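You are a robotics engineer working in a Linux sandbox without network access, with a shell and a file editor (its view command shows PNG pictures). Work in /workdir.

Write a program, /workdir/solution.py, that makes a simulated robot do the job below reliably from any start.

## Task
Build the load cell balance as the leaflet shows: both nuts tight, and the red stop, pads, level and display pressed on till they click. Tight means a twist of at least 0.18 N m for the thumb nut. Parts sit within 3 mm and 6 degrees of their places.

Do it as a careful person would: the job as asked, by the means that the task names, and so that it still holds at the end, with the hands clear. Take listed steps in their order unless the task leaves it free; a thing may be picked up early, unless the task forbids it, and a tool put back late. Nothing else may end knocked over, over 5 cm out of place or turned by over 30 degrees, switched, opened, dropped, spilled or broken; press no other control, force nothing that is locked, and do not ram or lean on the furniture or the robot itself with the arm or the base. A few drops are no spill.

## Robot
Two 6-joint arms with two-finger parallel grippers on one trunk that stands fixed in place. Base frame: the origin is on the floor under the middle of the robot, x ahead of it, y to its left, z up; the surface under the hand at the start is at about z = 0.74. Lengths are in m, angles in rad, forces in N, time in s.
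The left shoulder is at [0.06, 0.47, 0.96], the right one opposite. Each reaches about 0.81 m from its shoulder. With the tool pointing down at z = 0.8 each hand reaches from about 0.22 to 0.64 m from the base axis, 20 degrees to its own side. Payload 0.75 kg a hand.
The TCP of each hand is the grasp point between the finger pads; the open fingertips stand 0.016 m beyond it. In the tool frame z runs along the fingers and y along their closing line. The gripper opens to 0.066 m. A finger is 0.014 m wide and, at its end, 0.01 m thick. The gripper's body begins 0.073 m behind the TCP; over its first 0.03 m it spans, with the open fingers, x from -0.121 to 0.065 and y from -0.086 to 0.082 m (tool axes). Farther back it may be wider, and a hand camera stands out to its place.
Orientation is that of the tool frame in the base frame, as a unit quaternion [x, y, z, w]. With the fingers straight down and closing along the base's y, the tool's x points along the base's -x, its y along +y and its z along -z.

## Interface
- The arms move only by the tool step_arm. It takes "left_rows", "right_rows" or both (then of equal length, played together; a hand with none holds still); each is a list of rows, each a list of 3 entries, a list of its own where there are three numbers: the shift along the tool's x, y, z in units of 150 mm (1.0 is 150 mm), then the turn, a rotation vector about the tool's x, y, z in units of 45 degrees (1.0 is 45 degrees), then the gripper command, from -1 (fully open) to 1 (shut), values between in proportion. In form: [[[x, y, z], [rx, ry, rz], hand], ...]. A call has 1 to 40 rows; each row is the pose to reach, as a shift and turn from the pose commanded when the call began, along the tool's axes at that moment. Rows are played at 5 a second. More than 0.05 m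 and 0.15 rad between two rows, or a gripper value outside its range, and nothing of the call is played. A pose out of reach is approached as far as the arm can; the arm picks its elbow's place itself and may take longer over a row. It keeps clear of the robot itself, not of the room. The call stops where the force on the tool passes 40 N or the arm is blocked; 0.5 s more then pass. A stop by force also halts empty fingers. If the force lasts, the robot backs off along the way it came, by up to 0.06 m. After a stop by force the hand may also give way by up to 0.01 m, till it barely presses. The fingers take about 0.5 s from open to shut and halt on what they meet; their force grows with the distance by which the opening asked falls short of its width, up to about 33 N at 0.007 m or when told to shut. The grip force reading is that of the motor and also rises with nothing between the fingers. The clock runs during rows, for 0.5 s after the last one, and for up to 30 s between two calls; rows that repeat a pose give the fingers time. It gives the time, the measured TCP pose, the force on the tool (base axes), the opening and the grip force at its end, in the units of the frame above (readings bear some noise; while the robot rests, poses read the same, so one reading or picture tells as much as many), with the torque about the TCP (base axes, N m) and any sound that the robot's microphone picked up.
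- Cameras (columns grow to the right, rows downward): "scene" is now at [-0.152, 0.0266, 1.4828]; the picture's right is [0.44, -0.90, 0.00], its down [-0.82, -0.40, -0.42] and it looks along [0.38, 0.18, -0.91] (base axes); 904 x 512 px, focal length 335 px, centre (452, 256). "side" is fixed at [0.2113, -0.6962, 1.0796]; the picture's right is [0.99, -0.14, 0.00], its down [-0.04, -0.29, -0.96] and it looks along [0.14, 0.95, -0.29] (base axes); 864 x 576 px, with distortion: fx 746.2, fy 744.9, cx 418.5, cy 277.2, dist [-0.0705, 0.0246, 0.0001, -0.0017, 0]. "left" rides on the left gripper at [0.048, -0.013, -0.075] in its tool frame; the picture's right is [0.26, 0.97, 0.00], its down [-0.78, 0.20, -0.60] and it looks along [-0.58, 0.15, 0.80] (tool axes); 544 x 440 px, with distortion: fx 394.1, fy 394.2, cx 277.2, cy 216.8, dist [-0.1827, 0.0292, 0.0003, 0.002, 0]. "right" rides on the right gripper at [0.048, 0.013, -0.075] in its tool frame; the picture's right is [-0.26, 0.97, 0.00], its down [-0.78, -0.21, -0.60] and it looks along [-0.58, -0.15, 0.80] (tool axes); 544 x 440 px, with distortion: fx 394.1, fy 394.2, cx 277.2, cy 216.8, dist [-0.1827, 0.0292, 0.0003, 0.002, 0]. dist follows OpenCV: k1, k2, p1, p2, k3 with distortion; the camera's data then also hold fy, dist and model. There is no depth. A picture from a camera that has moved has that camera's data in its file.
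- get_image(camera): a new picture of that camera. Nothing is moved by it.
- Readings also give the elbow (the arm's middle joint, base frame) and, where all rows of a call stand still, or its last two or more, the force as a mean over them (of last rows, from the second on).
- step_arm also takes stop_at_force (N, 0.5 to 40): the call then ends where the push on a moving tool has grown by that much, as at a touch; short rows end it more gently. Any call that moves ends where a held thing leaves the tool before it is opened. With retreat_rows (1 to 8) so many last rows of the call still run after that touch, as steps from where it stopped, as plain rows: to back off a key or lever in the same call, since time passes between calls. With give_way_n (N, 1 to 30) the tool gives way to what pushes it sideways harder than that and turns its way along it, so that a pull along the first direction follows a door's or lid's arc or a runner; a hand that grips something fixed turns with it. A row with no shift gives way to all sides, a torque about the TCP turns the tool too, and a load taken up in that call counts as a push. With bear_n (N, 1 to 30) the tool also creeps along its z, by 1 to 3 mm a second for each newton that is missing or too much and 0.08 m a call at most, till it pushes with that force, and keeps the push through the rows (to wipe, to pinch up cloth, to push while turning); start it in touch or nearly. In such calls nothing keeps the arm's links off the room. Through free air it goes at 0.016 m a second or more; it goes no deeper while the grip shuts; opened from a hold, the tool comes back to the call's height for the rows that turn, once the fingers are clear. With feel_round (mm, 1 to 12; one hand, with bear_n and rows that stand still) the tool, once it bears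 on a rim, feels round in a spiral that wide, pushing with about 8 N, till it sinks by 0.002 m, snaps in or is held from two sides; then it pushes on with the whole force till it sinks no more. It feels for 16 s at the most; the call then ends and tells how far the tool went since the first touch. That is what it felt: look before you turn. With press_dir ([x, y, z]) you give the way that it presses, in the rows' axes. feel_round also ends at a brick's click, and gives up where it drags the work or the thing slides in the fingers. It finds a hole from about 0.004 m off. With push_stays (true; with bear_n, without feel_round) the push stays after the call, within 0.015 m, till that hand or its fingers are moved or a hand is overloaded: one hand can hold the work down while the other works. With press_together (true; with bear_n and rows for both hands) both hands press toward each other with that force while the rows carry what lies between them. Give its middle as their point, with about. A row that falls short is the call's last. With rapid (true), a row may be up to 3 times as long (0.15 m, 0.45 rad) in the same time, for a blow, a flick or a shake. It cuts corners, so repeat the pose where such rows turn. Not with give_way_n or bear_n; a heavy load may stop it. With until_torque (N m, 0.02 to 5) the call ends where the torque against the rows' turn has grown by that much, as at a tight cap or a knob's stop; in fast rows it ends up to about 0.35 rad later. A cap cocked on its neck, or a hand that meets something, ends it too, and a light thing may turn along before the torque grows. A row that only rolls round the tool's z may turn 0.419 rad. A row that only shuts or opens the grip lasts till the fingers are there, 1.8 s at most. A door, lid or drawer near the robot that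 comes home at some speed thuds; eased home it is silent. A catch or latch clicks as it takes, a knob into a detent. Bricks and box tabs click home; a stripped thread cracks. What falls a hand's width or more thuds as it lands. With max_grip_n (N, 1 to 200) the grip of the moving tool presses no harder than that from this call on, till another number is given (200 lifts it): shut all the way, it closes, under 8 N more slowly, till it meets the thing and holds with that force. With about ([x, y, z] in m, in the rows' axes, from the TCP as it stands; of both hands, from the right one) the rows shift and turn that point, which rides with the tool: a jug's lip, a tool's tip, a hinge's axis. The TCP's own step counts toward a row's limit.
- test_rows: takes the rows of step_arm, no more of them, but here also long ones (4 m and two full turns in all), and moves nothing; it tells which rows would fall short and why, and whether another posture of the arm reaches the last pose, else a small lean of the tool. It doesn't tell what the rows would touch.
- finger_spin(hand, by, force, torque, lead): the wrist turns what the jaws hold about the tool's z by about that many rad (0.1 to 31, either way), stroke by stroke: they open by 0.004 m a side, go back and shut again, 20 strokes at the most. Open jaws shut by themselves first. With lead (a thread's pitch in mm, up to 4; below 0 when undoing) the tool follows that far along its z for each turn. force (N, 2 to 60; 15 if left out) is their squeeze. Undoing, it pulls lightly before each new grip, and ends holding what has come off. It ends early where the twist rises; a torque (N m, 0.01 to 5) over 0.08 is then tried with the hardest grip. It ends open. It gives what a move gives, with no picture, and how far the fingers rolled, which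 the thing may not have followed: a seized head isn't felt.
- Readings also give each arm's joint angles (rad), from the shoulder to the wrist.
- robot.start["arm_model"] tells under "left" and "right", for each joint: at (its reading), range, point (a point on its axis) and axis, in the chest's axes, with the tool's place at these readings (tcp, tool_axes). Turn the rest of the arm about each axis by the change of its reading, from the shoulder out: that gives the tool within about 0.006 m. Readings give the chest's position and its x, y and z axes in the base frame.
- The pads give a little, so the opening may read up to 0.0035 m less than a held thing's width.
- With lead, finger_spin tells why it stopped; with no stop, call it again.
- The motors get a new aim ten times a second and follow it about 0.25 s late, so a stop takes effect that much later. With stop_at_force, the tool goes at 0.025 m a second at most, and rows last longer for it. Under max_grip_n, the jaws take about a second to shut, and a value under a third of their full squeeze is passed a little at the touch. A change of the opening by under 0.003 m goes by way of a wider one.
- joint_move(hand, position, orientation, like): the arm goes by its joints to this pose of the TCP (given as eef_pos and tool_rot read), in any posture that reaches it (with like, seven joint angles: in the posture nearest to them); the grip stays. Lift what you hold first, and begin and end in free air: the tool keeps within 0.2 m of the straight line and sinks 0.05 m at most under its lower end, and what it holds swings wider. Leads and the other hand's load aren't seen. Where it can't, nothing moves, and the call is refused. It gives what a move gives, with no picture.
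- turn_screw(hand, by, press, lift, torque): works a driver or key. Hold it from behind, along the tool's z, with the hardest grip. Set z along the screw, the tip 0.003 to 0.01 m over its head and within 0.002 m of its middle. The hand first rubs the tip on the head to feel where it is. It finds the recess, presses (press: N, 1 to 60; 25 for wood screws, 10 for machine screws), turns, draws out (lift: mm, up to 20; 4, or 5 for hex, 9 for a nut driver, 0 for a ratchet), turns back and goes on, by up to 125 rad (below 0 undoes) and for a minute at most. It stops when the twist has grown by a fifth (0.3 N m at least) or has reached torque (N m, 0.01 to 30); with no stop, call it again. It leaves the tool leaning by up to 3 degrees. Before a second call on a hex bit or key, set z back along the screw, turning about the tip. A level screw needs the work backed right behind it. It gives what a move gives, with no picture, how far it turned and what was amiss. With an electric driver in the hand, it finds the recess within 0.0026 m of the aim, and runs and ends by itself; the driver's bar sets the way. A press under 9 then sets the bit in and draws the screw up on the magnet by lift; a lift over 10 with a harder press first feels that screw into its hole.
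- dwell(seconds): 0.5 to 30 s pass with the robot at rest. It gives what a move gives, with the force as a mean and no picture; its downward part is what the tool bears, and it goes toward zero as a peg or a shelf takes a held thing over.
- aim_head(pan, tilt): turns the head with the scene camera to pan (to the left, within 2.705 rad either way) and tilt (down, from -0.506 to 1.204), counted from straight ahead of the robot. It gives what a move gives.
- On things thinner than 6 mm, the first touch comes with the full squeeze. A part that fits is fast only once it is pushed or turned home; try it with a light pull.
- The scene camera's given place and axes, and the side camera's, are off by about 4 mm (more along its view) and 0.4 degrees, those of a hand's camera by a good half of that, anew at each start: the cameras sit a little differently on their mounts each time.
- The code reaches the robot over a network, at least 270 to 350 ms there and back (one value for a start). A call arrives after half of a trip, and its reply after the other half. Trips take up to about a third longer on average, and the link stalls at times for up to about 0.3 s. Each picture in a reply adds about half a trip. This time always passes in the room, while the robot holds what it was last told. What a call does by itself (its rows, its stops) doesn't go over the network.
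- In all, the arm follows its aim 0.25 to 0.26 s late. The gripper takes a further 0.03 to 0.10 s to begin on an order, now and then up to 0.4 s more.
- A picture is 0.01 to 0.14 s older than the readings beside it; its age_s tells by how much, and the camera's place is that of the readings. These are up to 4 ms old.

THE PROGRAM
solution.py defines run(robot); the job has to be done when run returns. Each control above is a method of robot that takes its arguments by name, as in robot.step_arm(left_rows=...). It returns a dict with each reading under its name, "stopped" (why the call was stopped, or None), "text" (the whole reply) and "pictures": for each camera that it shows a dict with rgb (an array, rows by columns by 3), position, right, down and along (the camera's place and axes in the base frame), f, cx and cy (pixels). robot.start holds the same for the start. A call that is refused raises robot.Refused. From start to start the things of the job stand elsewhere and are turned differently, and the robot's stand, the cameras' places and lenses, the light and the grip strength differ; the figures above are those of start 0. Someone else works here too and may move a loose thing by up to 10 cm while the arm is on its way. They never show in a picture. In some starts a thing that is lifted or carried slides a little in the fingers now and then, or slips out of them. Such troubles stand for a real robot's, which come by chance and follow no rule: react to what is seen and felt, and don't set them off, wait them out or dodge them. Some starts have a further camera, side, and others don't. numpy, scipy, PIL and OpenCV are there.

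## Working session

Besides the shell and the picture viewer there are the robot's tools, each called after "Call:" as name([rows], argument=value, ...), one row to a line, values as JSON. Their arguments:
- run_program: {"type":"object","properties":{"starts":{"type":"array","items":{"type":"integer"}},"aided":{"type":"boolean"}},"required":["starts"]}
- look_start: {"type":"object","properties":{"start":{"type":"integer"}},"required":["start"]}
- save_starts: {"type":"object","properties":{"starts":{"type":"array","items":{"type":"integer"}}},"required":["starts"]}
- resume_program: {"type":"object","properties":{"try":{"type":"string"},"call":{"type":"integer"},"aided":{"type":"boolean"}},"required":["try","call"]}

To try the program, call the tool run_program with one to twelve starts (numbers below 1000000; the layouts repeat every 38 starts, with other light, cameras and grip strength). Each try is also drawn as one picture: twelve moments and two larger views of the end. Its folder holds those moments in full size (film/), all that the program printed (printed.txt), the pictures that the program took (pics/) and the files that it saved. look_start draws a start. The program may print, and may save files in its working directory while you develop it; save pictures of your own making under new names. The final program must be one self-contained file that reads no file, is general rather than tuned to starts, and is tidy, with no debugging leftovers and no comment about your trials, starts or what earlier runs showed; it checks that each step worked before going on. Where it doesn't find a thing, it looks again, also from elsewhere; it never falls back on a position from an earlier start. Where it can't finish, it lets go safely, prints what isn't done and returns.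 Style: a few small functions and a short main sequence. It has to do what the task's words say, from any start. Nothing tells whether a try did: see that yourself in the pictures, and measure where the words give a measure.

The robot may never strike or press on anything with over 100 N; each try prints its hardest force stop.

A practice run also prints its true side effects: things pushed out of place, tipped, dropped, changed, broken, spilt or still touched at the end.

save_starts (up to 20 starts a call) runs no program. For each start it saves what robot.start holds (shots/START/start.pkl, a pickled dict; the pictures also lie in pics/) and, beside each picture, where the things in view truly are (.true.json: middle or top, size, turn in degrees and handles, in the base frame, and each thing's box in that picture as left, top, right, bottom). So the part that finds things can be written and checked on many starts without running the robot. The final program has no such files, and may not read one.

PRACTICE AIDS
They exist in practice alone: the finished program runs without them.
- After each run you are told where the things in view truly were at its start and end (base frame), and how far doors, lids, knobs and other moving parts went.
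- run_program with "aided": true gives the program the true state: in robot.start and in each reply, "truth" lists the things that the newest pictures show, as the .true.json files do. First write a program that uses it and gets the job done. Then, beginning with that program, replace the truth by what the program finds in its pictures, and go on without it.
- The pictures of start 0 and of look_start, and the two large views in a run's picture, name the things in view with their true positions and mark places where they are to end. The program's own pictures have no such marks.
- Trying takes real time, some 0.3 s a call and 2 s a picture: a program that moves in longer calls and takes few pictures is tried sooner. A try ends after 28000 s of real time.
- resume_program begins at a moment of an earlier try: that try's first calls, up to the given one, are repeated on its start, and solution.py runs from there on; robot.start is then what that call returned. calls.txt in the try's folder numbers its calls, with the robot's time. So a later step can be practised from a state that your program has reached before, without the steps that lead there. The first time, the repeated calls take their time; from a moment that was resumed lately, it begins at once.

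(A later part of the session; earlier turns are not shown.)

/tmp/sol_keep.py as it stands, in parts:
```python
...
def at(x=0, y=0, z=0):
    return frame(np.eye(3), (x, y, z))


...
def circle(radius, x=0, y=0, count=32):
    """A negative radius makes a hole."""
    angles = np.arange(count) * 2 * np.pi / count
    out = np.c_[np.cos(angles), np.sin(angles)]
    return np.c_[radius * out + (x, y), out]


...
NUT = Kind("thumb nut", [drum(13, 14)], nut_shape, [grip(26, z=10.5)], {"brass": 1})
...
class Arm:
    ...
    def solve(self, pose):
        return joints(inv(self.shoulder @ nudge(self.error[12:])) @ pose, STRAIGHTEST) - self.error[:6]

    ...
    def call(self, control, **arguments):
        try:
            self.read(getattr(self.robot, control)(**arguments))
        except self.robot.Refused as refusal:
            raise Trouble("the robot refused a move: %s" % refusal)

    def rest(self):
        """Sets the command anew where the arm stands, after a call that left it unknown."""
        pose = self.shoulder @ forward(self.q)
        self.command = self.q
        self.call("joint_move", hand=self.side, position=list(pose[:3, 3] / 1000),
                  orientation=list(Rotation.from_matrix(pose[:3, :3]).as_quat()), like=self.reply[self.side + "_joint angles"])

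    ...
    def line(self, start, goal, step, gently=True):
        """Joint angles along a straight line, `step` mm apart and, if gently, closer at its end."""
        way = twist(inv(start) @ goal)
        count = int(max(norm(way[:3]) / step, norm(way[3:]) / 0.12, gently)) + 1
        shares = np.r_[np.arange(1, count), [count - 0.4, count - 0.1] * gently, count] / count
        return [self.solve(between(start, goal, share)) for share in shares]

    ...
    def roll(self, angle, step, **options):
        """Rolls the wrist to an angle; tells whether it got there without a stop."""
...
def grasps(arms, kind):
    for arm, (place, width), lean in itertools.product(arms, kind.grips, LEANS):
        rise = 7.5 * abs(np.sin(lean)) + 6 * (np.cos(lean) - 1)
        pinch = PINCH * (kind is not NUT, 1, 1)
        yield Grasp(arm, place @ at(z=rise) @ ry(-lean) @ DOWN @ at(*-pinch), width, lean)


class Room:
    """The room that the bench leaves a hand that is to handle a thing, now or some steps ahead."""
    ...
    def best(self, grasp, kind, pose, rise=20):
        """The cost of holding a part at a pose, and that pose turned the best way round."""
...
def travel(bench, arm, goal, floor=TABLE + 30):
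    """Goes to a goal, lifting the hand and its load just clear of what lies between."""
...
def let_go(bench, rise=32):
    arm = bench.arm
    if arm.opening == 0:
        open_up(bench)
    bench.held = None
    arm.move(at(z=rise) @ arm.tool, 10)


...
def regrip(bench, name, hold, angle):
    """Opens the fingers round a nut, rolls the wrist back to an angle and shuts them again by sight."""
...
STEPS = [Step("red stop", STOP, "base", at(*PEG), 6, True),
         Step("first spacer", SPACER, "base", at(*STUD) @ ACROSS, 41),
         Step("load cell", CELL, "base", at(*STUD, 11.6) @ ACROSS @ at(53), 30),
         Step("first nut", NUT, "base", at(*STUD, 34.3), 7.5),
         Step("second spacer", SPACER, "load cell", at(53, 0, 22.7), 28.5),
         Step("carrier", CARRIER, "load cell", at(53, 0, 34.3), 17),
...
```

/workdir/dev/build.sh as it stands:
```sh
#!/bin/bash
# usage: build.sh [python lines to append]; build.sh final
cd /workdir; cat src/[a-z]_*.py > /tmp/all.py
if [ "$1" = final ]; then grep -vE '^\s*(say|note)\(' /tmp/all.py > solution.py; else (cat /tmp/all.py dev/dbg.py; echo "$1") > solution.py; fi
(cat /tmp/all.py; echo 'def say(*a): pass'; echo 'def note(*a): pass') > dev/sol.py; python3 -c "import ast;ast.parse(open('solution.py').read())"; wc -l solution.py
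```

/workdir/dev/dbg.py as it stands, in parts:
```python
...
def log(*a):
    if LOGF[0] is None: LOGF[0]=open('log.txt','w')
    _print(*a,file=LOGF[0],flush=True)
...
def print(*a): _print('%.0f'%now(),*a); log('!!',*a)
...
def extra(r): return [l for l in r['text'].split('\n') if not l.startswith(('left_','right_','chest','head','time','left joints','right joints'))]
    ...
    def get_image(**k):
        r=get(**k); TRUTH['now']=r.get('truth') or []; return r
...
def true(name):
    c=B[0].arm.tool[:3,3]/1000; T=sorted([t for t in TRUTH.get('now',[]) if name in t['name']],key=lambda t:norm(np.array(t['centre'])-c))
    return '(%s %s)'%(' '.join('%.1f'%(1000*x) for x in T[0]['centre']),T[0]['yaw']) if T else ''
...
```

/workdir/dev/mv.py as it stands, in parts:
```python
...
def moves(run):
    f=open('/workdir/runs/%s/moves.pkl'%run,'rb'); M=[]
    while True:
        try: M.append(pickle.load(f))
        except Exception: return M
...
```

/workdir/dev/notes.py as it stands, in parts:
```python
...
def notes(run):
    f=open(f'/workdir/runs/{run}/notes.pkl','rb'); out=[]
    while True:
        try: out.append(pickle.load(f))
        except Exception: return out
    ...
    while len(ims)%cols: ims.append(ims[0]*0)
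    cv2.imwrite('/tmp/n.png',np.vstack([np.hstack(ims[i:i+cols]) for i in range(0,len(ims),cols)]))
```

```bash
cd /workdir; cat > dev/eff.py <<'E'
import pickle,sys,glob,numpy as np
def load(p):
    f=open(p,'rb');o=[]
    while 1:
        try:o.append(pickle.load(f))
        except EOFError:return o
for d in sorted(sum((glob.glob('/workdir/runs/%s_*'%r) for r in sys.argv[1:]),[])):
    M=load(d+'/moves.pkl'); groups=[];last=-99
    for i,m in enumerate(M):
        if m['who'][0]=='<listcomp>' and 'screw' in m['who'] or (m['who'][0]=='screw' and abs(m['q'][5]-M[i-1]['q'][5])<0.3 and m['gap']<27):
            if m['t']-last>100: groups.append([])
            last=m['t']; groups[-1].append(m)
    for g in groups:
        e=np.array([(m['command'][5]-m['q'][5])*10 for m in g]); tq=np.array([m['torque'][2] for m in g])
        print(d[-11:],g[0]['side'][0],len(g),'eff %.2f max %.2f'%(e.mean(),e.max()),'tq %.2f max %.2f'%(tq.mean(),tq.max()),'grip %.1f'%np.mean([m['grip'] for m in g]),'gap %.1f'%np.mean([m['gap'] for m in g]),'elbow %.2f'%g[0]['q'][2], 'lag',(g[0]['lag'][:,5]*1000).round(1))
E
dev/py dev/eff.py 028 025
```

```text
/025_start0 l 10 eff 0.23 max 0.35 tq 0.28 max 0.42 grip 32.7 gap 24.4 elbow 1.56 lag [-3.6  1.1]
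/025_start0 l 9 eff 0.25 max 0.34 tq 0.31 max 0.42 grip 33.2 gap 24.7 elbow 1.21 lag [-1.3  1. ]
/025_start1 l 10 eff 0.22 max 0.35 tq 0.28 max 0.43 grip 32.1 gap 24.6 elbow 1.11 lag [-2.2  1. ]
/025_start1 l 9 eff 0.22 max 0.26 tq 0.28 max 0.39 grip 32.1 gap 24.6 elbow 0.54 lag [-1.4  1. ]
025_start27 l 12 eff 0.15 max 0.21 tq 0.18 max 0.28 grip 23.9 gap 24.8 elbow 1.55 lag [-0.5  2.1]
025_start27 l 9 eff 0.18 max 0.23 tq 0.20 max 0.33 grip 23.9 gap 24.8 elbow 1.24 lag [-1.  1.]
/025_start3 l 9 eff 0.19 max 0.26 tq 0.21 max 0.32 grip 29.8 gap 24.7 elbow 0.85 lag [-0.5  1.9]
/025_start3 r 9 eff 0.21 max 0.29 tq 0.26 max 0.35 grip 30.1 gap 24.6 elbow 0.67 lag [-0.7  4.5]
025_start30 l 10 eff 0.22 max 0.30 tq 0.27 max 0.35 grip 33.0 gap 24.7 elbow 1.08 lag [-2.2  1. ]
025_start30 l 9 eff 0.24 max 0.35 tq 0.28 max 0.40 grip 32.9 gap 24.7 elbow 0.65 lag [-0.8  1. ]
025_start46 l 10 eff 0.19 max 0.24 tq 0.25 max 0.35 grip 33.0 gap 24.4 elbow 1.45 lag [-0.5  1.7]
025_start46 l 9 eff 0.27 max 0.32 tq 0.31 max 0.35 grip 32.7 gap 24.6 elbow 0.98 lag [-2.4  1. ]
025_start48 l 9 eff 0.20 max 0.27 tq 0.29 max 0.40 grip 33.0 gap 24.6 elbow 0.82 lag [-0.6  1.5]
025_start48 r 9 eff 0.23 max 0.35 tq 0.28 max 0.40 grip 33.1 gap 24.6 elbow 1.18 lag [-0.5  2.5]
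025_start51 l 15 eff 0.16 max 0.21 tq 0.20 max 0.28 grip 24.9 gap 24.7 elbow 1.38 lag [-2.5  1.3]
025_start51 l 9 eff 0.21 max 0.29 tq 0.24 max 0.31 grip 25.0 gap 24.8 elbow 0.97 lag [-0.5  2.1]
025_start52 l 9 eff 0.22 max 0.30 tq 0.25 max 0.34 grip 27.0 gap 24.8 elbow 1.27 lag [-1.6  1. ]
025_start52 l 9 eff 0.21 max 0.27 tq 0.27 max 0.32 grip 27.0 gap 24.8 elbow 0.77 lag [-0.5  1.8]
025_start59 l 9 eff 0.19 max 0.27 tq 0.24 max 0.33 grip 33.0 gap 24.7 elbow 0.69 lag [-1.1  1. ]
025_start59 r 9 eff 0.16 max 0.21 tq 0.20 max 0.28 grip 33.2 gap 24.6 elbow 0.58 lag [-2.3  1.1]
025_start64 l 9 eff 0.21 max 0.30 tq 0.25 max 0.34 grip 27.0 gap 24.9 elbow 0.82 lag [-0.6  1.5]
025_start64 r 9 eff 0.24 max 0.34 tq 0.25 max 0.34 grip 26.9 gap 24.8 elbow 0.50 lag [-1.7  1. ]
028_start78 l 10 eff 0.22 max 0.31 tq 0.30 max 0.41 grip 32.0 gap 24.5 elbow 1.25 lag [-2.3  1.6]
028_start78 l 9 eff 0.25 max 0.33 tq 0.30 max 0.40 grip 32.1 gap 24.6 elbow 0.78 lag [-0.9  1. ]
028_start80 l 9 eff 0.21 max 0.32 tq 0.27 max 0.37 grip 33.1 gap 24.7 elbow 0.85 lag [-0.7  1.1]
028_start80 r 9 eff 0.20 max 0.26 tq 0.25 max 0.30 grip 33.1 gap 24.7 elbow 0.69 lag [-0.6  1. ]
028_start81 l 9 eff 0.19 max 0.25 tq 0.27 max 0.35 grip 21.9 gap 24.7 elbow 1.05 lag [-1.  1.]
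028_start81 l 9 eff 0.20 max 0.26 tq 0.25 max 0.32 grip 21.9 gap 24.9 elbow 0.70 lag [-0.8  1.9]
028_start82 l 42 eff 0.13 max 0.21 tq 0.15 max 0.23 grip 22.0 gap 24.8 elbow 0.84 lag [-0.5  1. ]
028_start82 r 9 eff 0.20 max 0.28 tq 0.22 max 0.34 grip 22.0 gap 24.8 elbow 0.80 lag [-1.6  1. ]
028_start83 l 18 eff 0.15 max 0.21 tq 0.19 max 0.28 grip 27.0 gap 24.8 elbow 1.28 lag [-1.1  1. ]
028_start83 l 10 eff 0.16 max 0.26 tq 0.18 max 0.27 grip 26.8 gap 24.7 elbow 0.75 lag [-0.7  1. ]
028_start85 l 10 eff 0.22 max 0.28 tq 0.29 max 0.37 grip 33.0 gap 24.6 elbow 1.25 lag [-0.5  1. ]
028_start85 l 10 eff 0.24 max 0.33 tq 0.29 max 0.37 grip 33.0 gap 24.7 elbow 0.74 lag [-0.9  1. ]
028_start87 l 10 eff 0.17 max 0.24 tq 0.23 max 0.31 grip 33.0 gap 24.6 elbow 1.24 lag [-1.1  1. ]
028_start87 l 10 eff 0.21 max 0.30 tq 0.26 max 0.37 grip 33.0 gap 24.4 elbow 0.75 lag [-1.1  1.2]
028_start88 l 10 eff 0.21 max 0.32 tq 0.24 max 0.39 grip 24.9 gap 24.8 elbow 1.27 lag [-2.2  2.3]
028_start88 l 10 eff 0.19 max 0.24 tq 0.21 max 0.33 grip 25.0 gap 24.7 elbow 0.80 lag [-1.2  1. ]
028_start91 l 9 eff 0.19 max 0.27 tq 0.24 max 0.37 grip 33.0 gap 24.6 elbow 0.81 lag [-1.7  1. ]
028_start91 r 9 eff 0.19 max 0.23 tq 0.22 max 0.28 grip 32.9 gap 24.4 elbow 0.75 lag [-2.  1.]
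028_start92 l 10 eff 0.23 max 0.30 tq 0.27 max 0.37 grip 32.8 gap 24.5 elbow 0.87 lag [-0.7  1.5]
028_start92 r 9 eff 0.19 max 0.24 tq 0.26 max 0.34 grip 33.1 gap 24.6 elbow 0.78 lag [-0.5  1.5]
028_start93 l 9 eff 0.20 max 0.29 tq 0.20 max 0.31 grip 25.8 gap 24.7 elbow 1.28 lag [-1.4  1. ]
028_start93 l 12 eff 0.19 max 0.27 tq 0.23 max 0.27 grip 26.1 gap 24.7 elbow 0.75 lag [-0.5  1. ]
028_start94 l 9 eff 0.21 max 0.28 tq 0.27 max 0.33 grip 33.0 gap 24.6 elbow 1.47 lag [-1.1  1.1]
028_start94 l 9 eff 0.21 max 0.28 tq 0.29 max 0.36 grip 32.9 gap 24.6 elbow 1.08 lag [-2.3  1. ]
```

```bash
cd /workdir; cat dev/py; cat dev/ed.py; head -30 dev/e4.py | cut -c1-160; dev/py - <<'E'
import pickle
f=open('/workdir/runs/028_start82/notes.pkl','rb')
for i in range(60): n=pickle.load(f)
for t in n['truth']: print(t)
E
```

```text
#!/bin/bash
cd /workdir; PYTHONPATH=$PYTHONPATH:/workdir/dev OMP_NUM_THREADS=1 OPENBLAS_NUM_THREADS=1 exec python3 "$@"
def sub(f,a,b):
    f='/workdir/src/'+f if '/' not in f else f
    s=open(f).read(); assert s.count(a)==1,(f,s.count(a),a); open(f,'w').write(s.replace(a,b))
def cut(f,a,b,new):
    """replace from the start of a up to the start of b (None: the end)"""
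    f='/workdir/src/'+f if '/' not in f else f
    s=open(f).read(); i=s.index(a); j=len(s) if b is None else s.index(b,i+1); open(f,'w').write(s[:i]+new+s[j:])
LOG=[]
def run(robot):
    L=Arm(robot,'left'); R=Arm(robot,'right')
    def log(A,tag,cam):
        d={k:v for k,v in A.last.items() if k.startswith(A.side) or k=='time'}
        d.update(side=A.side,cp=A.cp.copy(),cR=A.cR.copy(),tag=tag)
        d['pic']=robot.get_image(camera=cam)['pictures'][cam]
        LOG.append(d)
    for yaw,g in ((0,-1),(np.pi/2,-1),(np.pi/2,0.5),(np.pi,-1)):
        R.go([0.29,-0.22,0.86],rz(yaw-0.14)@DOWN,grip=g); log(R,'body','side')
    R.go([0.3,-0.1,0.9],DOWN,grip=-1)
    R.go([0.3,0.06,0.83],rz(0.9)@DOWN,grip=-1)
    for g in (-1,-0.6,-0.2,0.2,0.6,1):
        R.go(R.cp,grip=g,hold=3); log(R,'fing','right'); print(g,R.gap,R.last['right_finger_force'])
    R.go([0.3,-0.3,0.95],DOWN,grip=-1)
    L.go([0.31,0.14,0.9],DOWN)
    L.go([0.31,0.11,0.81],DOWN)
    for g in (-1,-0.6,-0.2,0.2,0.6,1):
        L.go(L.cp,grip=g,hold=3); log(L,'fing','left'); print(g,L.gap,L.last['left_finger_force'])
    # touch the plate, then push its edge
    L.go([0.33,0.11,0.80],DOWN)
    r=L.go([0.33,0.11,0.74],DOWN,stop_at_force=6); print(r['text'])
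    r=robot.step_arm(left_rows=[[[0,0,0],[0,0,0],1]]*3); print(r['text'][:300])
    r=robot.joint_move(hand='left',position=[0.33,0.11,0.85],orientation=[0,1,0,0]); print(r['text'][:400]); L.read(r); L.cp=np.array([0.33,0.11,0.85]); L.cR=DO
    L.go([0.33,0.29,0.85]); L.go([0.33,0.29,0.762],step=0.02); log(L,'push','left')
    for y in (0.275,0.27,0.265,0.26,0.255,0.25,0.245):
        r=L.go([0.33,y,0.762]); print(y,L.p,L.f,r['stopped'])
    L.go([0.33,0.29,0.762]); log(L,'push','left');  L.go([0.33,0.29,0.85])
    print([t for t in robot.get_image(camera='scene')['truth'] if 'base' in t['name']])
    pickle.dump((LOG,robot.start['arm_model'],robot.start['truth']),open('log.pkl','wb'))
{'name': 'blue spacer', 'centre': [0.437, 0.063, 0.76], 'size': [0.046, 0.026, 0.012], 'yaw': -90.0, 'tilt': 0, 'foot_top_z': [0.754, 0.766]}
{'name': 'bar load cell', 'centre': [0.437, 0.01, 0.791], 'size': [0.152, 0.028, 0.051], 'yaw': -90.0, 'tilt': 0, 'foot_top_z': [0.766, 0.817]}
{'name': 'blue spacer', 'centre': [0.391, 0.218, 0.746], 'size': [0.046, 0.026, 0.012], 'yaw': -62.0, 'tilt': 0, 'foot_top_z': [0.74, 0.752]}
{'name': 'pan carrier', 'centre': [0.327, -0.248, 0.748], 'size': [0.11, 0.11, 0.016], 'yaw': -3.0, 'tilt': 0, 'foot_top_z': [0.74, 0.756]}
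{'name': 'round pan', 'centre': [0.519, -0.263, 0.753], 'size': [0.132, 0.129, 0.026], 'yaw': -169.0, 'tilt': 0, 'foot_top_z': [0.74, 0.766]}
{'name': 'overload stop', 'centre': [0.437, -0.043, 0.76], 'size': [0.016, 0.016, 0.012], 'yaw': -111.0, 'tilt': 0, 'foot_top_z': [0.754, 0.766]}
{'name': 'thumb nut', 'centre': [0.634, 0.107, 0.747], 'size': [0.026, 0.026, 0.014], 'yaw': 51.0, 'tilt': 0, 'foot_top_z': [0.74, 0.754]}
{'name': 'thumb nut', 'centre': [0.437, 0.063, 0.795], 'size': [0.026, 0.026, 0.014], 'yaw': 125.0, 'tilt': 0, 'foot_top_z': [0.788, 0.802]}
{'name': 'bubble level', 'centre': [0.448, 0.165, 0.748], 'size': [0.022, 0.022, 0.016], 'yaw': -107.0, 'tilt': 0, 'foot_top_z': [0.74, 0.756]}
{'name': 'display module', 'centre': [0.598, -0.088, 0.751], 'size': [0.064, 0.036, 0.022], 'yaw': -106.0, 'tilt': 0, 'foot_top_z': [0.74, 0.762]}
{'name': 'pan pad', 'centre': [0.298, 0.039, 0.749], 'size': [0.014, 0.014, 0.019], 'yaw': -118.0, 'tilt': 0, 'foot_top_z': [0.74, 0.759]}
{'name': 'pan pad', 'centre': [0.643, 0.276, 0.749], 'size': [0.014, 0.014, 0.019], 'yaw': -63.0, 'tilt': 0, 'foot_top_z': [0.74, 0.759]}
{'name': 'pan pad', 'centre': [0.287, 0.089, 0.749], 'size': [0.014, 0.014, 0.019], 'yaw': -89.0, 'tilt': 0, 'foot_top_z': [0.74, 0.759]}
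{'name': 'pan pad', 'centre': [0.59, 0.058, 0.749], 'size': [0.014, 0.014, 0.019], 'yaw': 18.0, 'tilt': 0, 'foot_top_z': [0.74, 0.759]}
{'name': 'balance base', 'centre': [0.415, -0.02, 0.768], 'size': [0.25, 0.17, 0.056], 'yaw': -90.0, 'tilt': 0, 'foot_top_z': [0.74, 0.796]}
{'name': 'green tipped slug', 'centre': [0.355, -0.46, 0.76], 'size': [0.016, 0.016, 0.028], 'yaw': 0.0, 'tilt': 0, 'foot_top_z': [0.746, 0.774]}
```

```bash
cd /workdir; cat > dev/e5.py <<'E'

UNTIL='first nut'
del STEPS[0]
def screw(bench, step):
    nut = bench.built[step.name]
    room = Room(bench, nut)
    options = [(*room.best(grasp, NUT, nut.pose), grasp) for grasp in grasps([bench.arm], NUT)]
    _, pose, grasp = min(options, key=lambda option: option[0] + 100 * option[2].lean ** 2)
    arm, tool = grasp.arm, pose @ grasp.hold
    hold, middle = at(*-pose[:3, 3]) @ tool, arm.solve(tool)[5]
    reach = np.interp(abs(grasp.lean), [0.04, 0.09, 0.2], [2.6, 1.4, 0.9])
    arm.opening = 42
    travel(bench, arm, at(z=12) @ tool)
    def st(tag):
        e=(arm.command[5]-arm.q[5])*10; r=arm.reply; t=r[arm.side+'_torque'][2]; g=r[arm.side+'_finger_force']; gap=arm.gap
        bench.robot.get_image(camera=arm.side)
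        log('X',tag,'q5 %.1f eff %.2f tq %.2f gap %.1f grip %.0f'%(np.degrees(arm.q[5]),e,t,gap,g),true('thumb nut'),true('base'))
    for _ in range(int(30 / reach) + 6):
        regrip(bench, step.name, hold, middle - reach)
        if not arm.roll(middle + reach, 0.25, until_torque=0.11): break
    st('stop')
    regrip(bench, step.name, hold, middle+0.5); st('gripped')
    for k in range(1,9): arm.roll(middle+0.5-0.12*k,0.06); st('back')
    regrip(bench, step.name, hold, middle-0.6); st('gripped')
    for k in range(1,25): arm.roll(middle-0.6+0.06*k,0.03); st('fwd')
    for k in range(3):
        regrip(bench, step.name, hold, middle - 0.35)
        for a in (-0.1,0.1,0.3): arm.roll(middle+a,0.05); st('effort')
    for dz in (-2.5,2.5):
      for k in range(2):
        regrip(bench, step.name, at(z=dz)@hold, middle - 0.35)
        for a in (-0.1,0.1,0.3): arm.roll(middle+a,0.05); st('effort dz %.1f'%dz)
    for k in range(3):
        regrip(bench, step.name, hold, middle - 0.6)
        arm.roll(middle+0.6,0.4); st('fast')
    regrip(bench, step.name, hold, middle)
    for tq in (0.19,0.25,0.4):
        arm.call('finger_spin',hand=arm.side,by=1.5,force=60,torque=tq,lead=1); log(extra(arm.reply)); st('spin %.2f'%tq)
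        arm.opening=42; arm.rest(); regrip(bench, step.name, hold, middle)
    bench.held = nut, grasp
    let_go(bench)
E
dev/build.sh "$(cat dev/e5.py)"
```

```text
1525 solution.py
```

Call:
run_program(starts=[82,83,27,85], aided=true)

```text
start 82: the program ran to its end; ended at 1311 s after 708 calls; force stops 0; side effects: none; picture: runs/029_start82/film.png
truly, at the start (base frame, m): blue spacer middle [0.469, 0.289, 0.746], turned -37.0 degrees; bar load cell middle [0.329, 0.236, 0.765], turned -90.0 degrees; blue spacer middle [0.391, 0.218, 0.746], turned -62.0 degrees; pan carrier middle [0.327, -0.248, 0.748], turned -3.0 degrees; round pan middle [0.519, -0.263, 0.753], turned -169.0 degrees; overload stop middle [0.529, 0.273, 0.746], turned -66.0 degrees; thumb nut middle [0.634, 0.107, 0.747], turned 51.0 degrees; thumb nut middle [0.671, 0.32, 0.747], turned -158.0 degrees; bubble level middle [0.448, 0.165, 0.748], turned -107.0 degrees; display module middle [0.598, -0.088, 0.751], turned -106.0 degrees; pan pad middle [0.298, 0.039, 0.749], turned -118.0 degrees; pan pad middle [0.643, 0.276, 0.749], turned -63.0 degrees; pan pad middle [0.287, 0.089, 0.749], turned -89.0 degrees; pan pad middle [0.59, 0.058, 0.749], turned 18.0 degrees; balance base middle [0.415, -0.02, 0.768], turned -90.0 degrees; blue weight case middle [0.35, 0.43, 0.748], turned -84.0 degrees
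truly, at the end (base frame, m): blue spacer middle [0.437, 0.062, 0.76], turned -90.0 degrees; bar load cell middle [0.437, 0.01, 0.791], turned -90.0 degrees; blue spacer middle [0.391, 0.218, 0.746], turned -62.0 degrees; pan carrier middle [0.327, -0.248, 0.748], turned -3.0 degrees; round pan middle [0.519, -0.263, 0.753], turned -169.0 degrees; overload stop middle [0.529, 0.273, 0.746], turned -66.0 degrees; thumb nut middle [0.634, 0.107, 0.747], turned 51.0 degrees; thumb nut middle [0.437, 0.063, 0.795], turned 111.0 degrees; bubble level middle [0.448, 0.165, 0.748], turned -107.0 degrees; display module middle [0.598, -0.088, 0.751], turned -106.0 degrees; pan pad middle [0.298, 0.039, 0.749], turned -118.0 degrees; pan pad middle [0.643, 0.276, 0.749], turned -63.0 degrees; pan pad middle [0.287, 0.089, 0.749], turned -89.0 degrees; pan pad middle [0.59, 0.058, 0.749], turned 18.0 degrees; green tipped slug middle [0.355, -0.46, 0.76], turned 0.0 degrees; yellow tipped slug middle [0.4, -0.46, 0.76], turned 0.0 degrees
172 load cell: the load cell is not where it seemed to be
860 first nut: the arm was stopped in row 13 (left hand): the held thing left the tool
1311 Not done: first nut, second spacer, carrier, second nut, pad 1, pad 2, pad 3, pad 4, level, display, pan

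start 83: the program ran to its end; ended at 1198 s after 672 calls; force stops 0; side effects: none; picture: runs/029_start83/film.png
truly, at the start (base frame, m): blue spacer middle [0.384, 0.392, 0.746], turned 115.0 degrees; bar load cell middle [0.417, 0.254, 0.765], turned 173.0 degrees; blue spacer middle [0.477, 0.338, 0.746], turned 110.0 degrees; pan carrier middle [0.388, -0.135, 0.748], turned 19.0 degrees; round pan middle [0.54, -0.155, 0.753], turned 0.0 degrees; overload stop middle [0.545, 0.166, 0.746], turned 75.0 degrees; thumb nut middle [0.532, 0.299, 0.747], turned 38.0 degrees; thumb nut middle [0.546, 0.08, 0.747], turned 143.0 degrees; bubble level middle [0.589, 0.178, 0.748], turned 6.0 degrees; display module middle [0.566, -0.008, 0.751], turned 128.0 degrees; pan pad middle [0.422, 0.47, 0.749], turned 151.0 degrees; pan pad middle [0.299, 0.191, 0.749], turned -18.0 degrees; pan pad middle [0.488, 0.433, 0.749], turned 5.0 degrees; pan pad middle [0.299, -0.032, 0.749], turned -137.0 degrees; balance base middle [0.415, 0.08, 0.768], turned -90.0 degrees; blue weight case middle [0.35, 0.53, 0.748], turned -84.0 degrees
truly, at the end (base frame, m): blue spacer middle [0.384, 0.392, 0.746], turned 115.0 degrees; bar load cell middle [0.432, 0.115, 0.791], turned -85.0 degrees; blue spacer middle [0.428, 0.167, 0.76], turned 94.0 degrees; pan carrier middle [0.388, -0.135, 0.748], turned 19.0 degrees; round pan middle [0.54, -0.155, 0.753], turned 0.0 degrees; overload stop middle [0.545, 0.166, 0.746], turned 75.0 degrees; thumb nut middle [0.427, 0.168, 0.795], turned 22.0 degrees; thumb nut middle [0.546, 0.08, 0.747], turned 143.0 degrees; bubble level middle [0.589, 0.178, 0.748], turned 6.0 degrees; display module middle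 [0.566, -0.008, 0.751], turned 128.0 degrees; pan pad middle [0.422, 0.47, 0.749], turned 151.0 degrees; pan pad middle [0.299, 0.191, 0.749], turned -18.0 degrees; pan pad middle [0.488, 0.433, 0.749], turned 5.0 degrees; pan pad middle [0.299, -0.032, 0.749], turned -137.0 degrees; check weight body middle [0.435, -0.51, 0.788], turned -90.0 degrees; blue weight case middle [0.35, 0.53, 0.748], turned -84.0 degrees
762 first nut: the fingers missed the first nut
1198 Not done: first nut, second spacer, carrier, second nut, pad 1, pad 2, pad 3, pad 4, level, display, pan

start 27: the program ran to its end; ended at 823 s after 438 calls; force stops 0; side effects: none; picture: runs/029_start27/film.png
truly, at the start (base frame, m): blue spacer middle [0.317, 0.355, 0.746], turned 127.0 degrees; bar load cell middle [0.379, 0.418, 0.765], turned -90.0 degrees; blue spacer middle [0.624, 0.432, 0.746], turned 82.0 degrees; pan carrier middle [0.395, -0.12, 0.748], turned 82.0 degrees; round pan middle [0.552, -0.081, 0.753], turned 173.0 degrees; overload stop middle [0.524, 0.189, 0.746], turned -47.0 degrees; thumb nut middle [0.308, 0.423, 0.747], turned -102.0 degrees; thumb nut middle [0.562, 0.332, 0.747], turned -170.0 degrees; bubble level middle [0.528, 0.281, 0.748], turned -88.0 degrees; display module middle [0.596, 0.182, 0.751], turned 7.0 degrees; pan pad middle [0.5, 0.02, 0.749], turned 94.0 degrees; pan pad middle [0.48, 0.527, 0.749], turned -114.0 degrees; pan pad middle [0.507, 0.383, 0.749], turned -1.0 degrees; pan pad middle [0.399, -0.007, 0.749], turned 29.0 degrees; balance base middle [0.415, 0.18, 0.768], turned -90.0 degrees; blue weight case middle [0.35, 0.63, 0.748], turned -84.0 degrees
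truly, at the end (base frame, m): blue spacer middle [0.438, 0.263, 0.76], turned 90.0 degrees; bar load cell middle [0.437, 0.211, 0.791], turned -90.0 degrees; blue spacer middle [0.624, 0.432, 0.746], turned 82.0 degrees; pan carrier middle [0.395, -0.12, 0.748], turned 82.0 degrees; round pan middle [0.552, -0.081, 0.753], turned 173.0 degrees; overload stop middle [0.524, 0.189, 0.746], turned -47.0 degrees; thumb nut middle [0.437, 0.263, 0.795], turned -146.0 degrees; thumb nut middle [0.562, 0.332, 0.747], turned -170.0 degrees; bubble level middle [0.528, 0.281, 0.748], turned -88.0 degrees; display module middle [0.596, 0.182, 0.751], turned 7.0 degrees; pan pad middle [0.5, 0.02, 0.749], turned 94.0 degrees; pan pad middle [0.48, 0.527, 0.749], turned -114.0 degrees; pan pad middle [0.507, 0.383, 0.749], turned -1.0 degrees; pan pad middle [0.399, -0.007, 0.749], turned 29.0 degrees; check weight body middle [0.435, -0.41, 0.788], turned -90.0 degrees; blue weight case middle [0.35, 0.63, 0.748], turned -84.0 degrees
823 Not done: first nut, second spacer, carrier, second nut, pad 1, pad 2, pad 3, pad 4, level, display, pan

start 85: the program ran to its end; ended at 774 s after 418 calls; force stops 0; side effects: none; picture: runs/029_start85/film.png
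truly, at the start (base frame, m): blue spacer middle [0.338, 0.247, 0.746], turned 134.0 degrees; bar load cell middle [0.359, 0.395, 0.765], turned 93.0 degrees; blue spacer middle [0.536, 0.378, 0.746], turned 140.0 degrees; pan carrier middle [0.347, -0.196, 0.748], turned 173.0 degrees; round pan middle [0.517, -0.164, 0.753], turned -134.0 degrees; overload stop middle [0.553, 0.08, 0.746], turned 81.0 degrees; thumb nut middle [0.433, 0.326, 0.747], turned 180.0 degrees; thumb nut middle [0.497, 0.273, 0.747], turned 4.0 degrees; bubble level middle [0.613, 0.433, 0.748], turned -118.0 degrees; display module middle [0.561, -0.01, 0.751], turned -92.0 degrees; pan pad middle [0.515, 0.436, 0.749], turned 159.0 degrees; pan pad middle [0.458, 0.365, 0.749], turned 79.0 degrees; pan pad middle [0.59, 0.297, 0.749], turned 106.0 degrees; pan pad middle [0.392, 0.261, 0.749], turned 143.0 degrees; balance base middle [0.415, 0.08, 0.768], turned -90.0 degrees; blue weight case middle [0.35, 0.53, 0.748], turned -84.0 degrees
truly, at the end (base frame, m): blue spacer middle [0.338, 0.247, 0.746], turned 134.0 degrees; bar load cell middle [0.434, 0.112, 0.791], turned -90.0 degrees; blue spacer middle [0.434, 0.165, 0.76], turned 91.0 degrees; pan carrier middle [0.347, -0.196, 0.748], turned 173.0 degrees; round pan middle [0.517, -0.164, 0.753], turned -134.0 degrees; overload stop middle [0.553, 0.08, 0.746], turned 81.0 degrees; thumb nut middle [0.433, 0.326, 0.747], turned 180.0 degrees; thumb nut middle [0.433, 0.164, 0.795], turned -48.0 degrees; bubble level middle [0.613, 0.433, 0.748], turned -118.0 degrees; display module middle [0.561, -0.01, 0.751], turned -92.0 degrees; pan pad middle [0.515, 0.436, 0.749], turned 159.0 degrees; pan pad middle [0.458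, 0.365, 0.749], turned 79.0 degrees; pan pad middle [0.59, 0.297, 0.749], turned 106.0 degrees; pan pad middle [0.392, 0.261, 0.749], turned 143.0 degrees; check weight body middle [0.435, -0.51, 0.788], turned -90.0 degrees; blue weight case middle [0.35, 0.53, 0.748], turned -84.0 degrees
774 Not done: first nut, second spacer, carrier, second nut, pad 1, pad 2, pad 3, pad 4, level, display, pan
```

```bash
cd /workdir; for s in 82 85; do echo == $s; grep -E "^X|^\[|!!" runs/029_start$s/log.txt | head -75 | sed -E 's/\([0-9.]+ -?[0-9.]+ 795.0 /(/; s/ gap / g/; s/ grip / /; s/ 768.0//; s/\.0\b//g' | cut -c1-330; done
```

```text
== 82
!! load cell: the load cell is not where it seemed to be
X stop q5 -141.5 eff 0.06 tq 0.13 g24.7 22 (145) (415 -20 -90)
X gripped q5 25 eff 0.01 tq -0.02 g24.5 22 (145) (415 -20 -90)
X back q5 18.9 eff -0.12 tq -0.08 g24.5 22 (151) (415 -20 -90)
X back q5 11.9 eff -0.09 tq -0.05 g24.5 22 (158) (415 -20 -90)
X back q5 4.8 eff -0.05 tq -0.01 g24.5 22 (164) (415 -20 -90)
X back q5 -2.1 eff -0.05 tq -0.09 g24.5 22 (171) (415 -20 -90)
X back q5 -8.9 eff -0.05 tq -0.07 g24.5 22 (178) (415 -20 -90)
X back q5 -16 eff -0.02 tq -0.01 g24.5 23 (-175) (415 -20 -90)
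X back q5 -22.7 eff -0.06 tq -0.04 g24.5 22 (-168) (415 -20 -90)
X back q5 -29.7 eff -0.03 tq -0.02 g24.5 22 (-162) (415 -20 -90)
X gripped q5 -38.2 eff 0.01 tq 0.00 g24.8 22 (-162) (415 -20 -90)
X fwd q5 -35.1 eff 0.12 tq 0.04 g24.8 22 (-165) (415 -20 -90)
X fwd q5 -31.4 eff 0.08 tq 0.03 g24.8 22 (-168) (415 -20 -90)
X fwd q5 -28.4 eff 0.14 tq 0.07 g24.8 21 (-172) (415 -20 -90)
X fwd q5 -24.1 eff 0.00 tq 0.08 g24.8 22 (-175) (415 -20 -90)
X fwd q5 -21.1 eff 0.07 tq 0.04 g24.7 22 (-177) (415 -20 -90)
X fwd q5 -17.6 eff 0.06 tq 0.08 g24.7 22 (180) (415 -20 -90)
X fwd q5 -14.1 eff 0.05 tq 0.03 g24.7 22 (177) (415 -20 -90)
X fwd q5 -10.8 eff 0.08 tq 0.08 g24.7 22 (174) (415 -20 -90)
X fwd q5 -7.5 eff 0.09 tq 0.07 g24.7 22 (171) (415 -20 -90)
X fwd q5 -3.9 eff 0.08 tq 0.04 g24.7 22 (167) (415 -20 -90)
X fwd q5 -0.5 eff 0.07 tq 0.07 g24.4 22 (166) (415 -20 -90)
X fwd q5 2.9 eff 0.08 tq 0.04 g24.4 22 (163) (415 -20 -90)
X fwd q5 6.2 eff 0.11 tq 0.05 g24.4 22 (159) (415 -20 -90)
X fwd q5 9.5 eff 0.13 tq 0.07 g24.4 22 (156) (415 -20 -90)
X fwd q5 13.1 eff 0.10 tq 0.10 g24.4 22 (153) (415 -20 -90)
X fwd q5 16.8 eff 0.06 tq 0.10 g24.4 23 (150) (415 -20 -90)
X fwd q5 20.1 eff 0.09 tq 0.13 g24.4 22 (147) (415 -20 -90)
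X fwd q5 23.5 eff 0.09 tq 0.17 g24.4 22 (145) (415 -20 -90)
X fwd q5 26.6 eff 0.15 tq 0.14 g24.4 22 (142) (415 -20 -90)
X fwd q5 30.1 eff 0.14 tq 0.16 g24.4 22 (139) (415 -20 -90)
X fwd q5 33.6 eff 0.13 tq 0.19 g24.4 22 (136) (415 -20 -90)
X fwd q5 36.8 eff 0.17 tq 0.21 g24.4 23 (133) (415 -20 -90)
X fwd q5 40 eff 0.20 tq 0.19 g24.4 22 (130) (415 -20 -90)
X fwd q5 43.5 eff 0.20 tq 0.21 g24.4 22 (130) (415 -20 -90)
X effort q5 -9.7 eff 0.07 tq 0.11 g24.7 21 (129) (415 -20 -90)
X effort q5 1.4 eff 0.14 tq 0.19 g24.9 22 (125) (415 -20 -90)
X effort q5 12.7 eff 0.18 tq 0.14 g24.9 22 (125) (415 -20 -90)
X effort q5 -9.7 eff 0.09 tq 0.09 g25 22 (124) (415 -20 -90)
X effort q5 1 eff 0.21 tq 0.27 g24.7 22 (124) (415 -20 -90)
X effort q5 12.7 eff 0.17 tq 0.11 g24.7 22 (123) (415 -20 -90)
X effort q5 -9.8 eff 0.09 tq 0.10 g25.1 22 (123) (415 -20 -90)
X effort q5 1.2 eff 0.19 tq 0.25 g24.9 22 (123) (415 -20 -90)
X effort q5 13.1 eff 0.11 tq 0.11 g24.9 22 (122) (415 -20 -90)
X effort dz -2.5 q5 -10.3 eff 0.18 tq 0.11 g25.2 22 (122) (415 -20 -90)
X effort dz -2.5 q5 0.9 eff 0.22 tq 0.24 g24.9 22 (122) (415 -20 -90)
X effort dz -2.5 q5 12.9 eff 0.15 tq 0.09 g24.9 22 (121) (415 -20 -90)
X effort dz -2.5 q5 -10.1 eff 0.15 tq 0.17 g25 22 (121) (415 -20 -90)
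X effort dz -2.5 q5 1.1 eff 0.20 tq 0.21 g24.7 22 (121) (415 -20 -90)
X effort dz -2.5 q5 12.8 eff 0.15 tq 0.15 g24.7 22 (121) (415 -20 -90)
X effort dz 2.5 q5 -9.7 eff 0.08 tq 0.13 g25 22 (120) (415 -20 -90)
X effort dz 2.5 q5 1.8 eff 0.08 tq 0.09 g24.9 22 (120) (415 -20 -90)
X effort dz 2.5 q5 12.7 eff 0.17 tq 0.17 g24.9 23 (120) (415 -20 -90)
X effort dz 2.5 q5 -9.8 eff 0.10 tq 0.14 g25.1 23 (120) (415 -20 -90)
X effort dz 2.5 q5 1.5 eff 0.13 tq 0.16 g24.6 22 (120) (415 -20 -90)
X effort dz 2.5 q5 12.9 eff 0.13 tq 0.15 g24.6 22 (119) (415 -20 -90)
X fast q5 29.4 eff 0.25 tq 0.20 g25.3 21 (119) (415 -20 -90)
X fast q5 29.3 eff 0.28 tq 0.24 g25.1 22 (119) (415 -20 -90)
X fast q5 29.4 eff 0.25 tq 0.21 g25.2 22 (118) (415 -20 -90)
['fingers rolled: 0.593', 'strokes: 2', 'stopped: the twist at the wrist rose to the torque asked for']
X spin 0.19 q5 74.2 eff -13.51 tq -0.04 g58.8 0 (118) (415 -20 -90)
!! first nut: the arm was stopped in row 13 (left hand): the held thing left the tool
X stop q5 -148.7 eff 0.05 tq -0.04 g24.9 22 (118) (415 -20 -90)
X gripped q5 25.3 eff -0.02 tq 0.01 g24.9 22 (118) (415 -20 -90)
X back q5 19.3 eff -0.16 tq -0.13 g24.8 22 (118) (415 -20 -90)
X back q5 12.3 eff -0.15 tq -0.14 g24.9 22 (119) (415 -20 -90)
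X back q5 5.3 eff -0.12 tq -0.15 g24.9 22 (119) (415 -20 -90)
X back q5 -1.1 eff -0.21 tq -0.23 g24.8 22 (119) (415 -20 -90)
X back q5 -8.5 eff -0.13 tq -0.15 g25.1 22 (120) (415 -20 -90)
X back q5 -15.6 eff -0.09 tq -0.13 g24.8 22 (120) (415 -20 -90)
X back q5 -22.5 eff -0.08 tq -0.07 g24.8 22 (120) (415 -20 -90)
X back q5 -29 eff -0.15 tq -0.19 g24.2 22 (121) (415 -20 -90)
X gripped q5 -37.7 eff -0.02 tq -0.04 g24.8 22 (121) (415 -20 -90)
X fwd q5 -35.4 eff 0.18 tq 0.21 g24.8 22 (121) (415 -20 -90)
== 85
X stop q5 -129.5 eff 0.14 tq 0.16 g24.7 33 (-20) (413 81 -89)
X gripped q5 35.4 eff -0.01 tq 0.03 g24.4 33 (-20) (413 81 -89)
X back q5 29.2 eff -0.08 tq -0.08 g24.4 33 (-14) (413 81 -89)
X back q5 22.2 eff -0.06 tq -0.09 g24.4 32 (-7) (413 81 -89)
X back q5 15.3 eff -0.06 tq -0.10 g24.4 33 (0) (413 81 -89)
X back q5 8.3 eff -0.04 tq -0.04 g24.4 33 (7) (413 81 -89)
X back q5 1.7 eff -0.09 tq -0.11 g24.4 33 (14) (413 81 -89)
X back q5 -5.3 eff -0.06 tq 0.04 g24.4 33 (21) (413 81 -89)
X back q5 -12.2 eff -0.06 tq 0.02 g24.4 33 (28) (413 81 -89)
X back q5 -19.3 eff -0.03 tq -0.01 g24.4 33 (35) (413 81 -89)
X gripped q5 -27.2 eff 0.01 tq 0.03 g24.4 33 (34) (413 81 -89)
X fwd q5 -24 eff 0.00 tq 0.03 g24.4 33 (31) (413 81 -89)
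X fwd q5 -20.7 eff 0.03 tq 0.03 g24.4 33 (28) (413 81 -89)
X fwd q5 -17.4 eff 0.05 tq 0.03 g24.4 33 (25) (413 81 -89)
X fwd q5 -13.9 eff 0.05 tq 0.02 g24.4 33 (21) (413 81 -89)
X fwd q5 -10.6 eff 0.05 tq 0.04 g24.4 33 (18) (413 81 -89)
X fwd q5 -7 eff 0.04 tq 0.05 g24.4 33 (14) (413 81 -89)
X fwd q5 -3.6 eff 0.04 tq 0.03 g24.4 33 (11) (413 81 -89)
X fwd q5 -0.2 eff 0.04 tq 0.04 g24.4 32 (7) (413 81 -89)
X fwd q5 3.4 eff 0.02 tq 0.05 g24.4 33 (4) (413 81 -89)
X fwd q5 6.6 eff 0.06 tq 0.08 g24.4 33 (1) (413 81 -89)
X fwd q5 9.8 eff 0.10 tq 0.08 g24.4 33 (-3) (413 81 -89)
X fwd q5 13.3 eff 0.10 tq 0.10 g24.4 33 (-6) (413 81 -89)
X fwd q5 16.7 eff 0.10 tq 0.08 g24.4 33 (-10) (413 81 -89)
X fwd q5 20.1 eff 0.11 tq 0.16 g24.4 33 (-13) (413 81 -89)
X fwd q5 23.4 eff 0.13 tq 0.18 g24.4 33 (-16) (413 81 -89)
X fwd q5 26.8 eff 0.13 tq 0.18 g24.4 33 (-20) (413 81 -89)
X fwd q5 30.3 eff 0.13 tq 0.16 g24.4 33 (-23) (413 81 -89)
X fwd q5 33.4 eff 0.18 tq 0.22 g24.4 33 (-26) (413 81 -89)
X fwd q5 36.9 eff 0.18 tq 0.27 g24.4 34 (-28) (413 81 -89)
X fwd q5 40.4 eff 0.16 tq 0.22 g24.4 33 (-29) (413 81 -89)
X fwd q5 44 eff 0.13 tq 0.17 g24.4 33 (-29) (413 81 -89)
X fwd q5 47.3 eff 0.15 tq 0.28 g24.4 34 (-30) (413 81 -89)
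X fwd q5 50.2 eff 0.25 tq 0.33 g24.4 33 (-32) (413 81 -89)
X fwd q5 54 eff 0.19 tq 0.32 g24.6 33 (-35) (413 81 -89)
X effort q5 -0.2 eff 0.25 tq 0.30 g24.7 33 (-36) (413 81 -89)
X effort q5 10.7 eff 0.34 tq 0.41 g24.7 33 (-37) (413 81 -89)
X effort q5 22.7 eff 0.24 tq 0.32 g24.7 33 (-38) (413 81 -89)
X effort q5 -0.2 eff 0.25 tq 0.29 g24.6 33 (-39) (413 81 -89)
X effort q5 11.6 eff 0.19 tq 0.23 g24.6 33 (-39) (413 81 -89)
X effort q5 22.9 eff 0.21 tq 0.30 g24.9 32 (-40) (413 81 -89)
X effort q5 0 eff 0.21 tq 0.31 g24.8 34 (-41) (413 81 -89)
X effort q5 12.1 eff 0.11 tq 0.24 g24.6 33 (-41) (413 81 -89)
X effort q5 22.8 eff 0.24 tq 0.33 g25.1 33 (-42) (413 81 -89)
X effort dz -2.5 q5 -0.5 eff 0.31 tq 0.35 g24.4 33 (-42) (413 81 -89)
X effort dz -2.5 q5 11.6 eff 0.19 tq 0.21 g24.4 33 (-43) (413 81 -89)
X effort dz -2.5 q5 22.3 eff 0.32 tq 0.39 g24.9 33 (-43) (413 81 -89)
X effort dz -2.5 q5 -0.4 eff 0.28 tq 0.41 g24.5 32 (-44) (413 81 -89)
X effort dz -2.5 q5 11.6 eff 0.18 tq 0.19 g24.5 33 (-44) (413 81 -89)
X effort dz -2.5 q5 22.5 eff 0.29 tq 0.38 g24.6 33 (-45) (413 81 -89)
X effort dz 2.5 q5 -0.3 eff 0.27 tq 0.33 g24.7 33 (-45) (413 81 -89)
X effort dz 2.5 q5 11.6 eff 0.18 tq 0.27 g24.2 33 (-46) (413 81 -89)
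X effort dz 2.5 q5 22.1 eff 0.36 tq 0.40 g24.5 33 (-46) (413 81 -89)
X effort dz 2.5 q5 -0.2 eff 0.24 tq 0.29 g24.7 33 (-46) (413 81 -89)
X effort dz 2.5 q5 11.2 eff 0.27 tq 0.31 g24.7 32 (-47) (413 81 -89)
X effort dz 2.5 q5 22.6 eff 0.27 tq 0.40 g24.5 33 (-47) (413 81 -89)
X fast q5 40.3 eff 0.19 tq 0.17 g24.9 33 (-47) (413 81 -89)
X fast q5 39.9 eff 0.24 tq 0.22 g25 33 (-48) (413 81 -89)
X fast q5 39.6 eff 0.30 tq 0.21 g24.8 32 (-48) (413 81 -89)
['fingers rolled: 0.087', 'strokes: 2', 'stopped: the twist at the wrist rose to the torque asked for']
X spin 0.19 q5 13.4 eff -1.12 tq 0.03 g38.5 0 (-47) (413 81 -89)
['fingers rolled: 0.209', 'strokes: 2', 'stopped: the twist at the wrist rose to the torque asked for']
X spin 0.25 q5 19 eff -2.06 tq 0.05 g38.7 0 (-47) (413 81 -89)
['fingers rolled: 1.501', 'strokes: 2']
X spin 0.40 q5 93.4 eff -14.99 tq 0.03 g38.5 0 (-48) (413 81 -89)
!! Not done: first nut, second spacer, carrier, second nut, pad 1, pad 2, pad 3, pad 4, level, display, pan
```

```bash
cd /workdir; cat > dev/tq.py <<'E'
import re,numpy as np,matplotlib
matplotlib.use('Agg'); import matplotlib.pyplot as P
f,A=P.subplots(2,2,figsize=(14,9))
for a,s in zip(A.ravel(),(82,83,27,85)):
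    R=[]
    for l in open('/workdir/runs/029_start%d/log.txt'%s):
        if l.startswith('!! first'): break
        m=re.match(r'X (.*) q5 (\S+) eff (\S+) tq (\S+) gap.*?\(\S+ \S+ \S+ (\S+)\) \(\S+ \S+ \S+ (\S+)\)',l)
        if m: R.append((m[1],*map(float,m.groups()[1:])))
    y=-np.degrees(np.unwrap(np.radians([r[4]-r[5] for r in R])))
    for tag,c in (('back','c'),('fwd','b'),('effort','r'),('effort dz -2.5','g'),('effort dz 2.5','m'),('fast','k'),('stop','y')):
        i=[k for k,r in enumerate(R) if r[0]==tag]
        a.plot(y[i],[R[k][3] for k in i],c+'o',label=tag); a.plot(y[i],[R[k][2] for k in i],c+'+')
    a.set_title(s); a.grid()
a.legend(); P.tight_layout(); P.savefig('/tmp/n.png',dpi=80)
E
dev/py dev/tq.py 2>&1 | tail -1
```

```text
ModuleNotFoundError: No module named 'matplotlib'
```

```bash
cd /workdir; cat > dev/tq.py <<'E'
import re,numpy as np,cv2
I=np.full((900,1400,3),255,np.uint8)
for n,s in enumerate((82,83,27,85)):
    R=[]; ox,oy=700*(n%2)+30,450*(n//2)+300
    for l in open('/workdir/runs/029_start%d/log.txt'%s):
        if l.startswith('!! first'): break
        m=re.match(r'X (.*) q5 (\S+) eff (\S+) tq (\S+) gap.*?\(\S+ \S+ \S+ (\S+)\) \(\S+ \S+ \S+ (\S+)\)',l)
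        if m: R.append((m[1],*map(float,m.groups()[1:])))
    y=-np.degrees(np.unwrap(np.radians([r[4]-r[5] for r in R]))); y-=y.min()
    for t in np.arange(-0.2,0.41,0.1): cv2.line(I,(ox,int(oy-t*680)),(ox+640,int(oy-t*680)),(200,)*3); cv2.putText(I,'%.1f'%t,(ox-28,int(oy-t*680)),0,0.4,(0,0,0))
    for d in range(0,91,10): cv2.line(I,(ox+7*d,oy-280),(ox+7*d,oy+140),(200,)*3); cv2.putText(I,str(d),(ox+7*d,oy+14),0,0.4,(0,0,0))
    cv2.putText(I,str(s),(ox+10,oy-250),0,0.8,(0,0,0))
    C={'back':(200,200,0),'fwd':(255,0,0),'effort':(0,0,255),'effort dz -2.5':(0,160,0),'effort dz 2.5':(255,0,255),'fast':(0,0,0),'stop':(0,200,255)}
    for r,a in zip(R,y):
        if r[0] in C: cv2.circle(I,(int(ox+7*a),int(oy-680*r[3])),4,C[r[0]],-1); cv2.drawMarker(I,(int(ox+7*a),int(oy-680*r[2])),C[r[0]],0,6)
cv2.imwrite('/tmp/n.png',I)
E
dev/py dev/tq.py; grep -E "^\[|spin" runs/029_start83/log.txt runs/029_start27/log.txt | cut -c1-200
```

```text
runs/029_start83/log.txt:['fingers rolled: 0.436', 'strokes: 2', 'stopped: the twist at the wrist rose to the torque asked for']
runs/029_start83/log.txt:X spin 0.19 q5 69.5 eff -10.89 tq 0.07 gap 66.0 grip 0 (437.0 163.0 795.0 26.0) (415.0 80.0 768.0 -90.0)
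runs/029_start83/log.txt:['fingers rolled: 0.349', 'strokes: 2', 'stopped: the twist at the wrist rose to the torque asked for']
runs/029_start83/log.txt:X spin 0.19 q5 11.8 eff -3.54 tq -0.05 gap 39.2 grip 0 (427.0 168.0 795.0 23.0) (410.0 83.0 768.0 -87.0)
runs/029_start83/log.txt:['fingers rolled: 0.122', 'strokes: 2', 'stopped: the twist at the wrist rose to the torque asked for']
runs/029_start83/log.txt:X spin 0.25 q5 0.5 eff -1.55 tq 0.01 gap 39.0 grip 0 (427.0 168.0 795.0 23.0) (410.0 83.0 768.0 -87.0)
runs/029_start83/log.txt:['fingers rolled: 1.501', 'strokes: 2']
runs/029_start83/log.txt:X spin 0.40 q5 77.6 eff -15.05 tq 0.01 gap 38.8 grip 0 (427.0 168.0 795.0 22.0) (410.0 83.0 768.0 -87.0)
runs/029_start27/log.txt:['fingers rolled: 1.501', 'strokes: 2']
runs/029_start27/log.txt:X spin 0.19 q5 87.0 eff -14.94 tq 0.09 gap 39.0 grip 0 (437.0 263.0 795.0 -146.0) (415.0 180.0 768.0 -90.0)
runs/029_start27/log.txt:['fingers rolled: 0.716', 'strokes: 2', 'stopped: the twist at the wrist rose to the torque asked for']
runs/029_start27/log.txt:X spin 0.25 q5 68.2 eff -11.69 tq -0.08 gap 39.8 grip 0 (437.0 263.0 795.0 -146.0) (415.0 180.0 768.0 -90.0)
runs/029_start27/log.txt:['fingers rolled: 1.501', 'strokes: 2']
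runs/029_start27/log.txt:X spin 0.40 q5 87.3 eff -14.95 tq 0.07 gap 38.9 grip 0 (437.0 263.0 795.0 -146.0) (415.0 180.0 768.0 -90.0)
```

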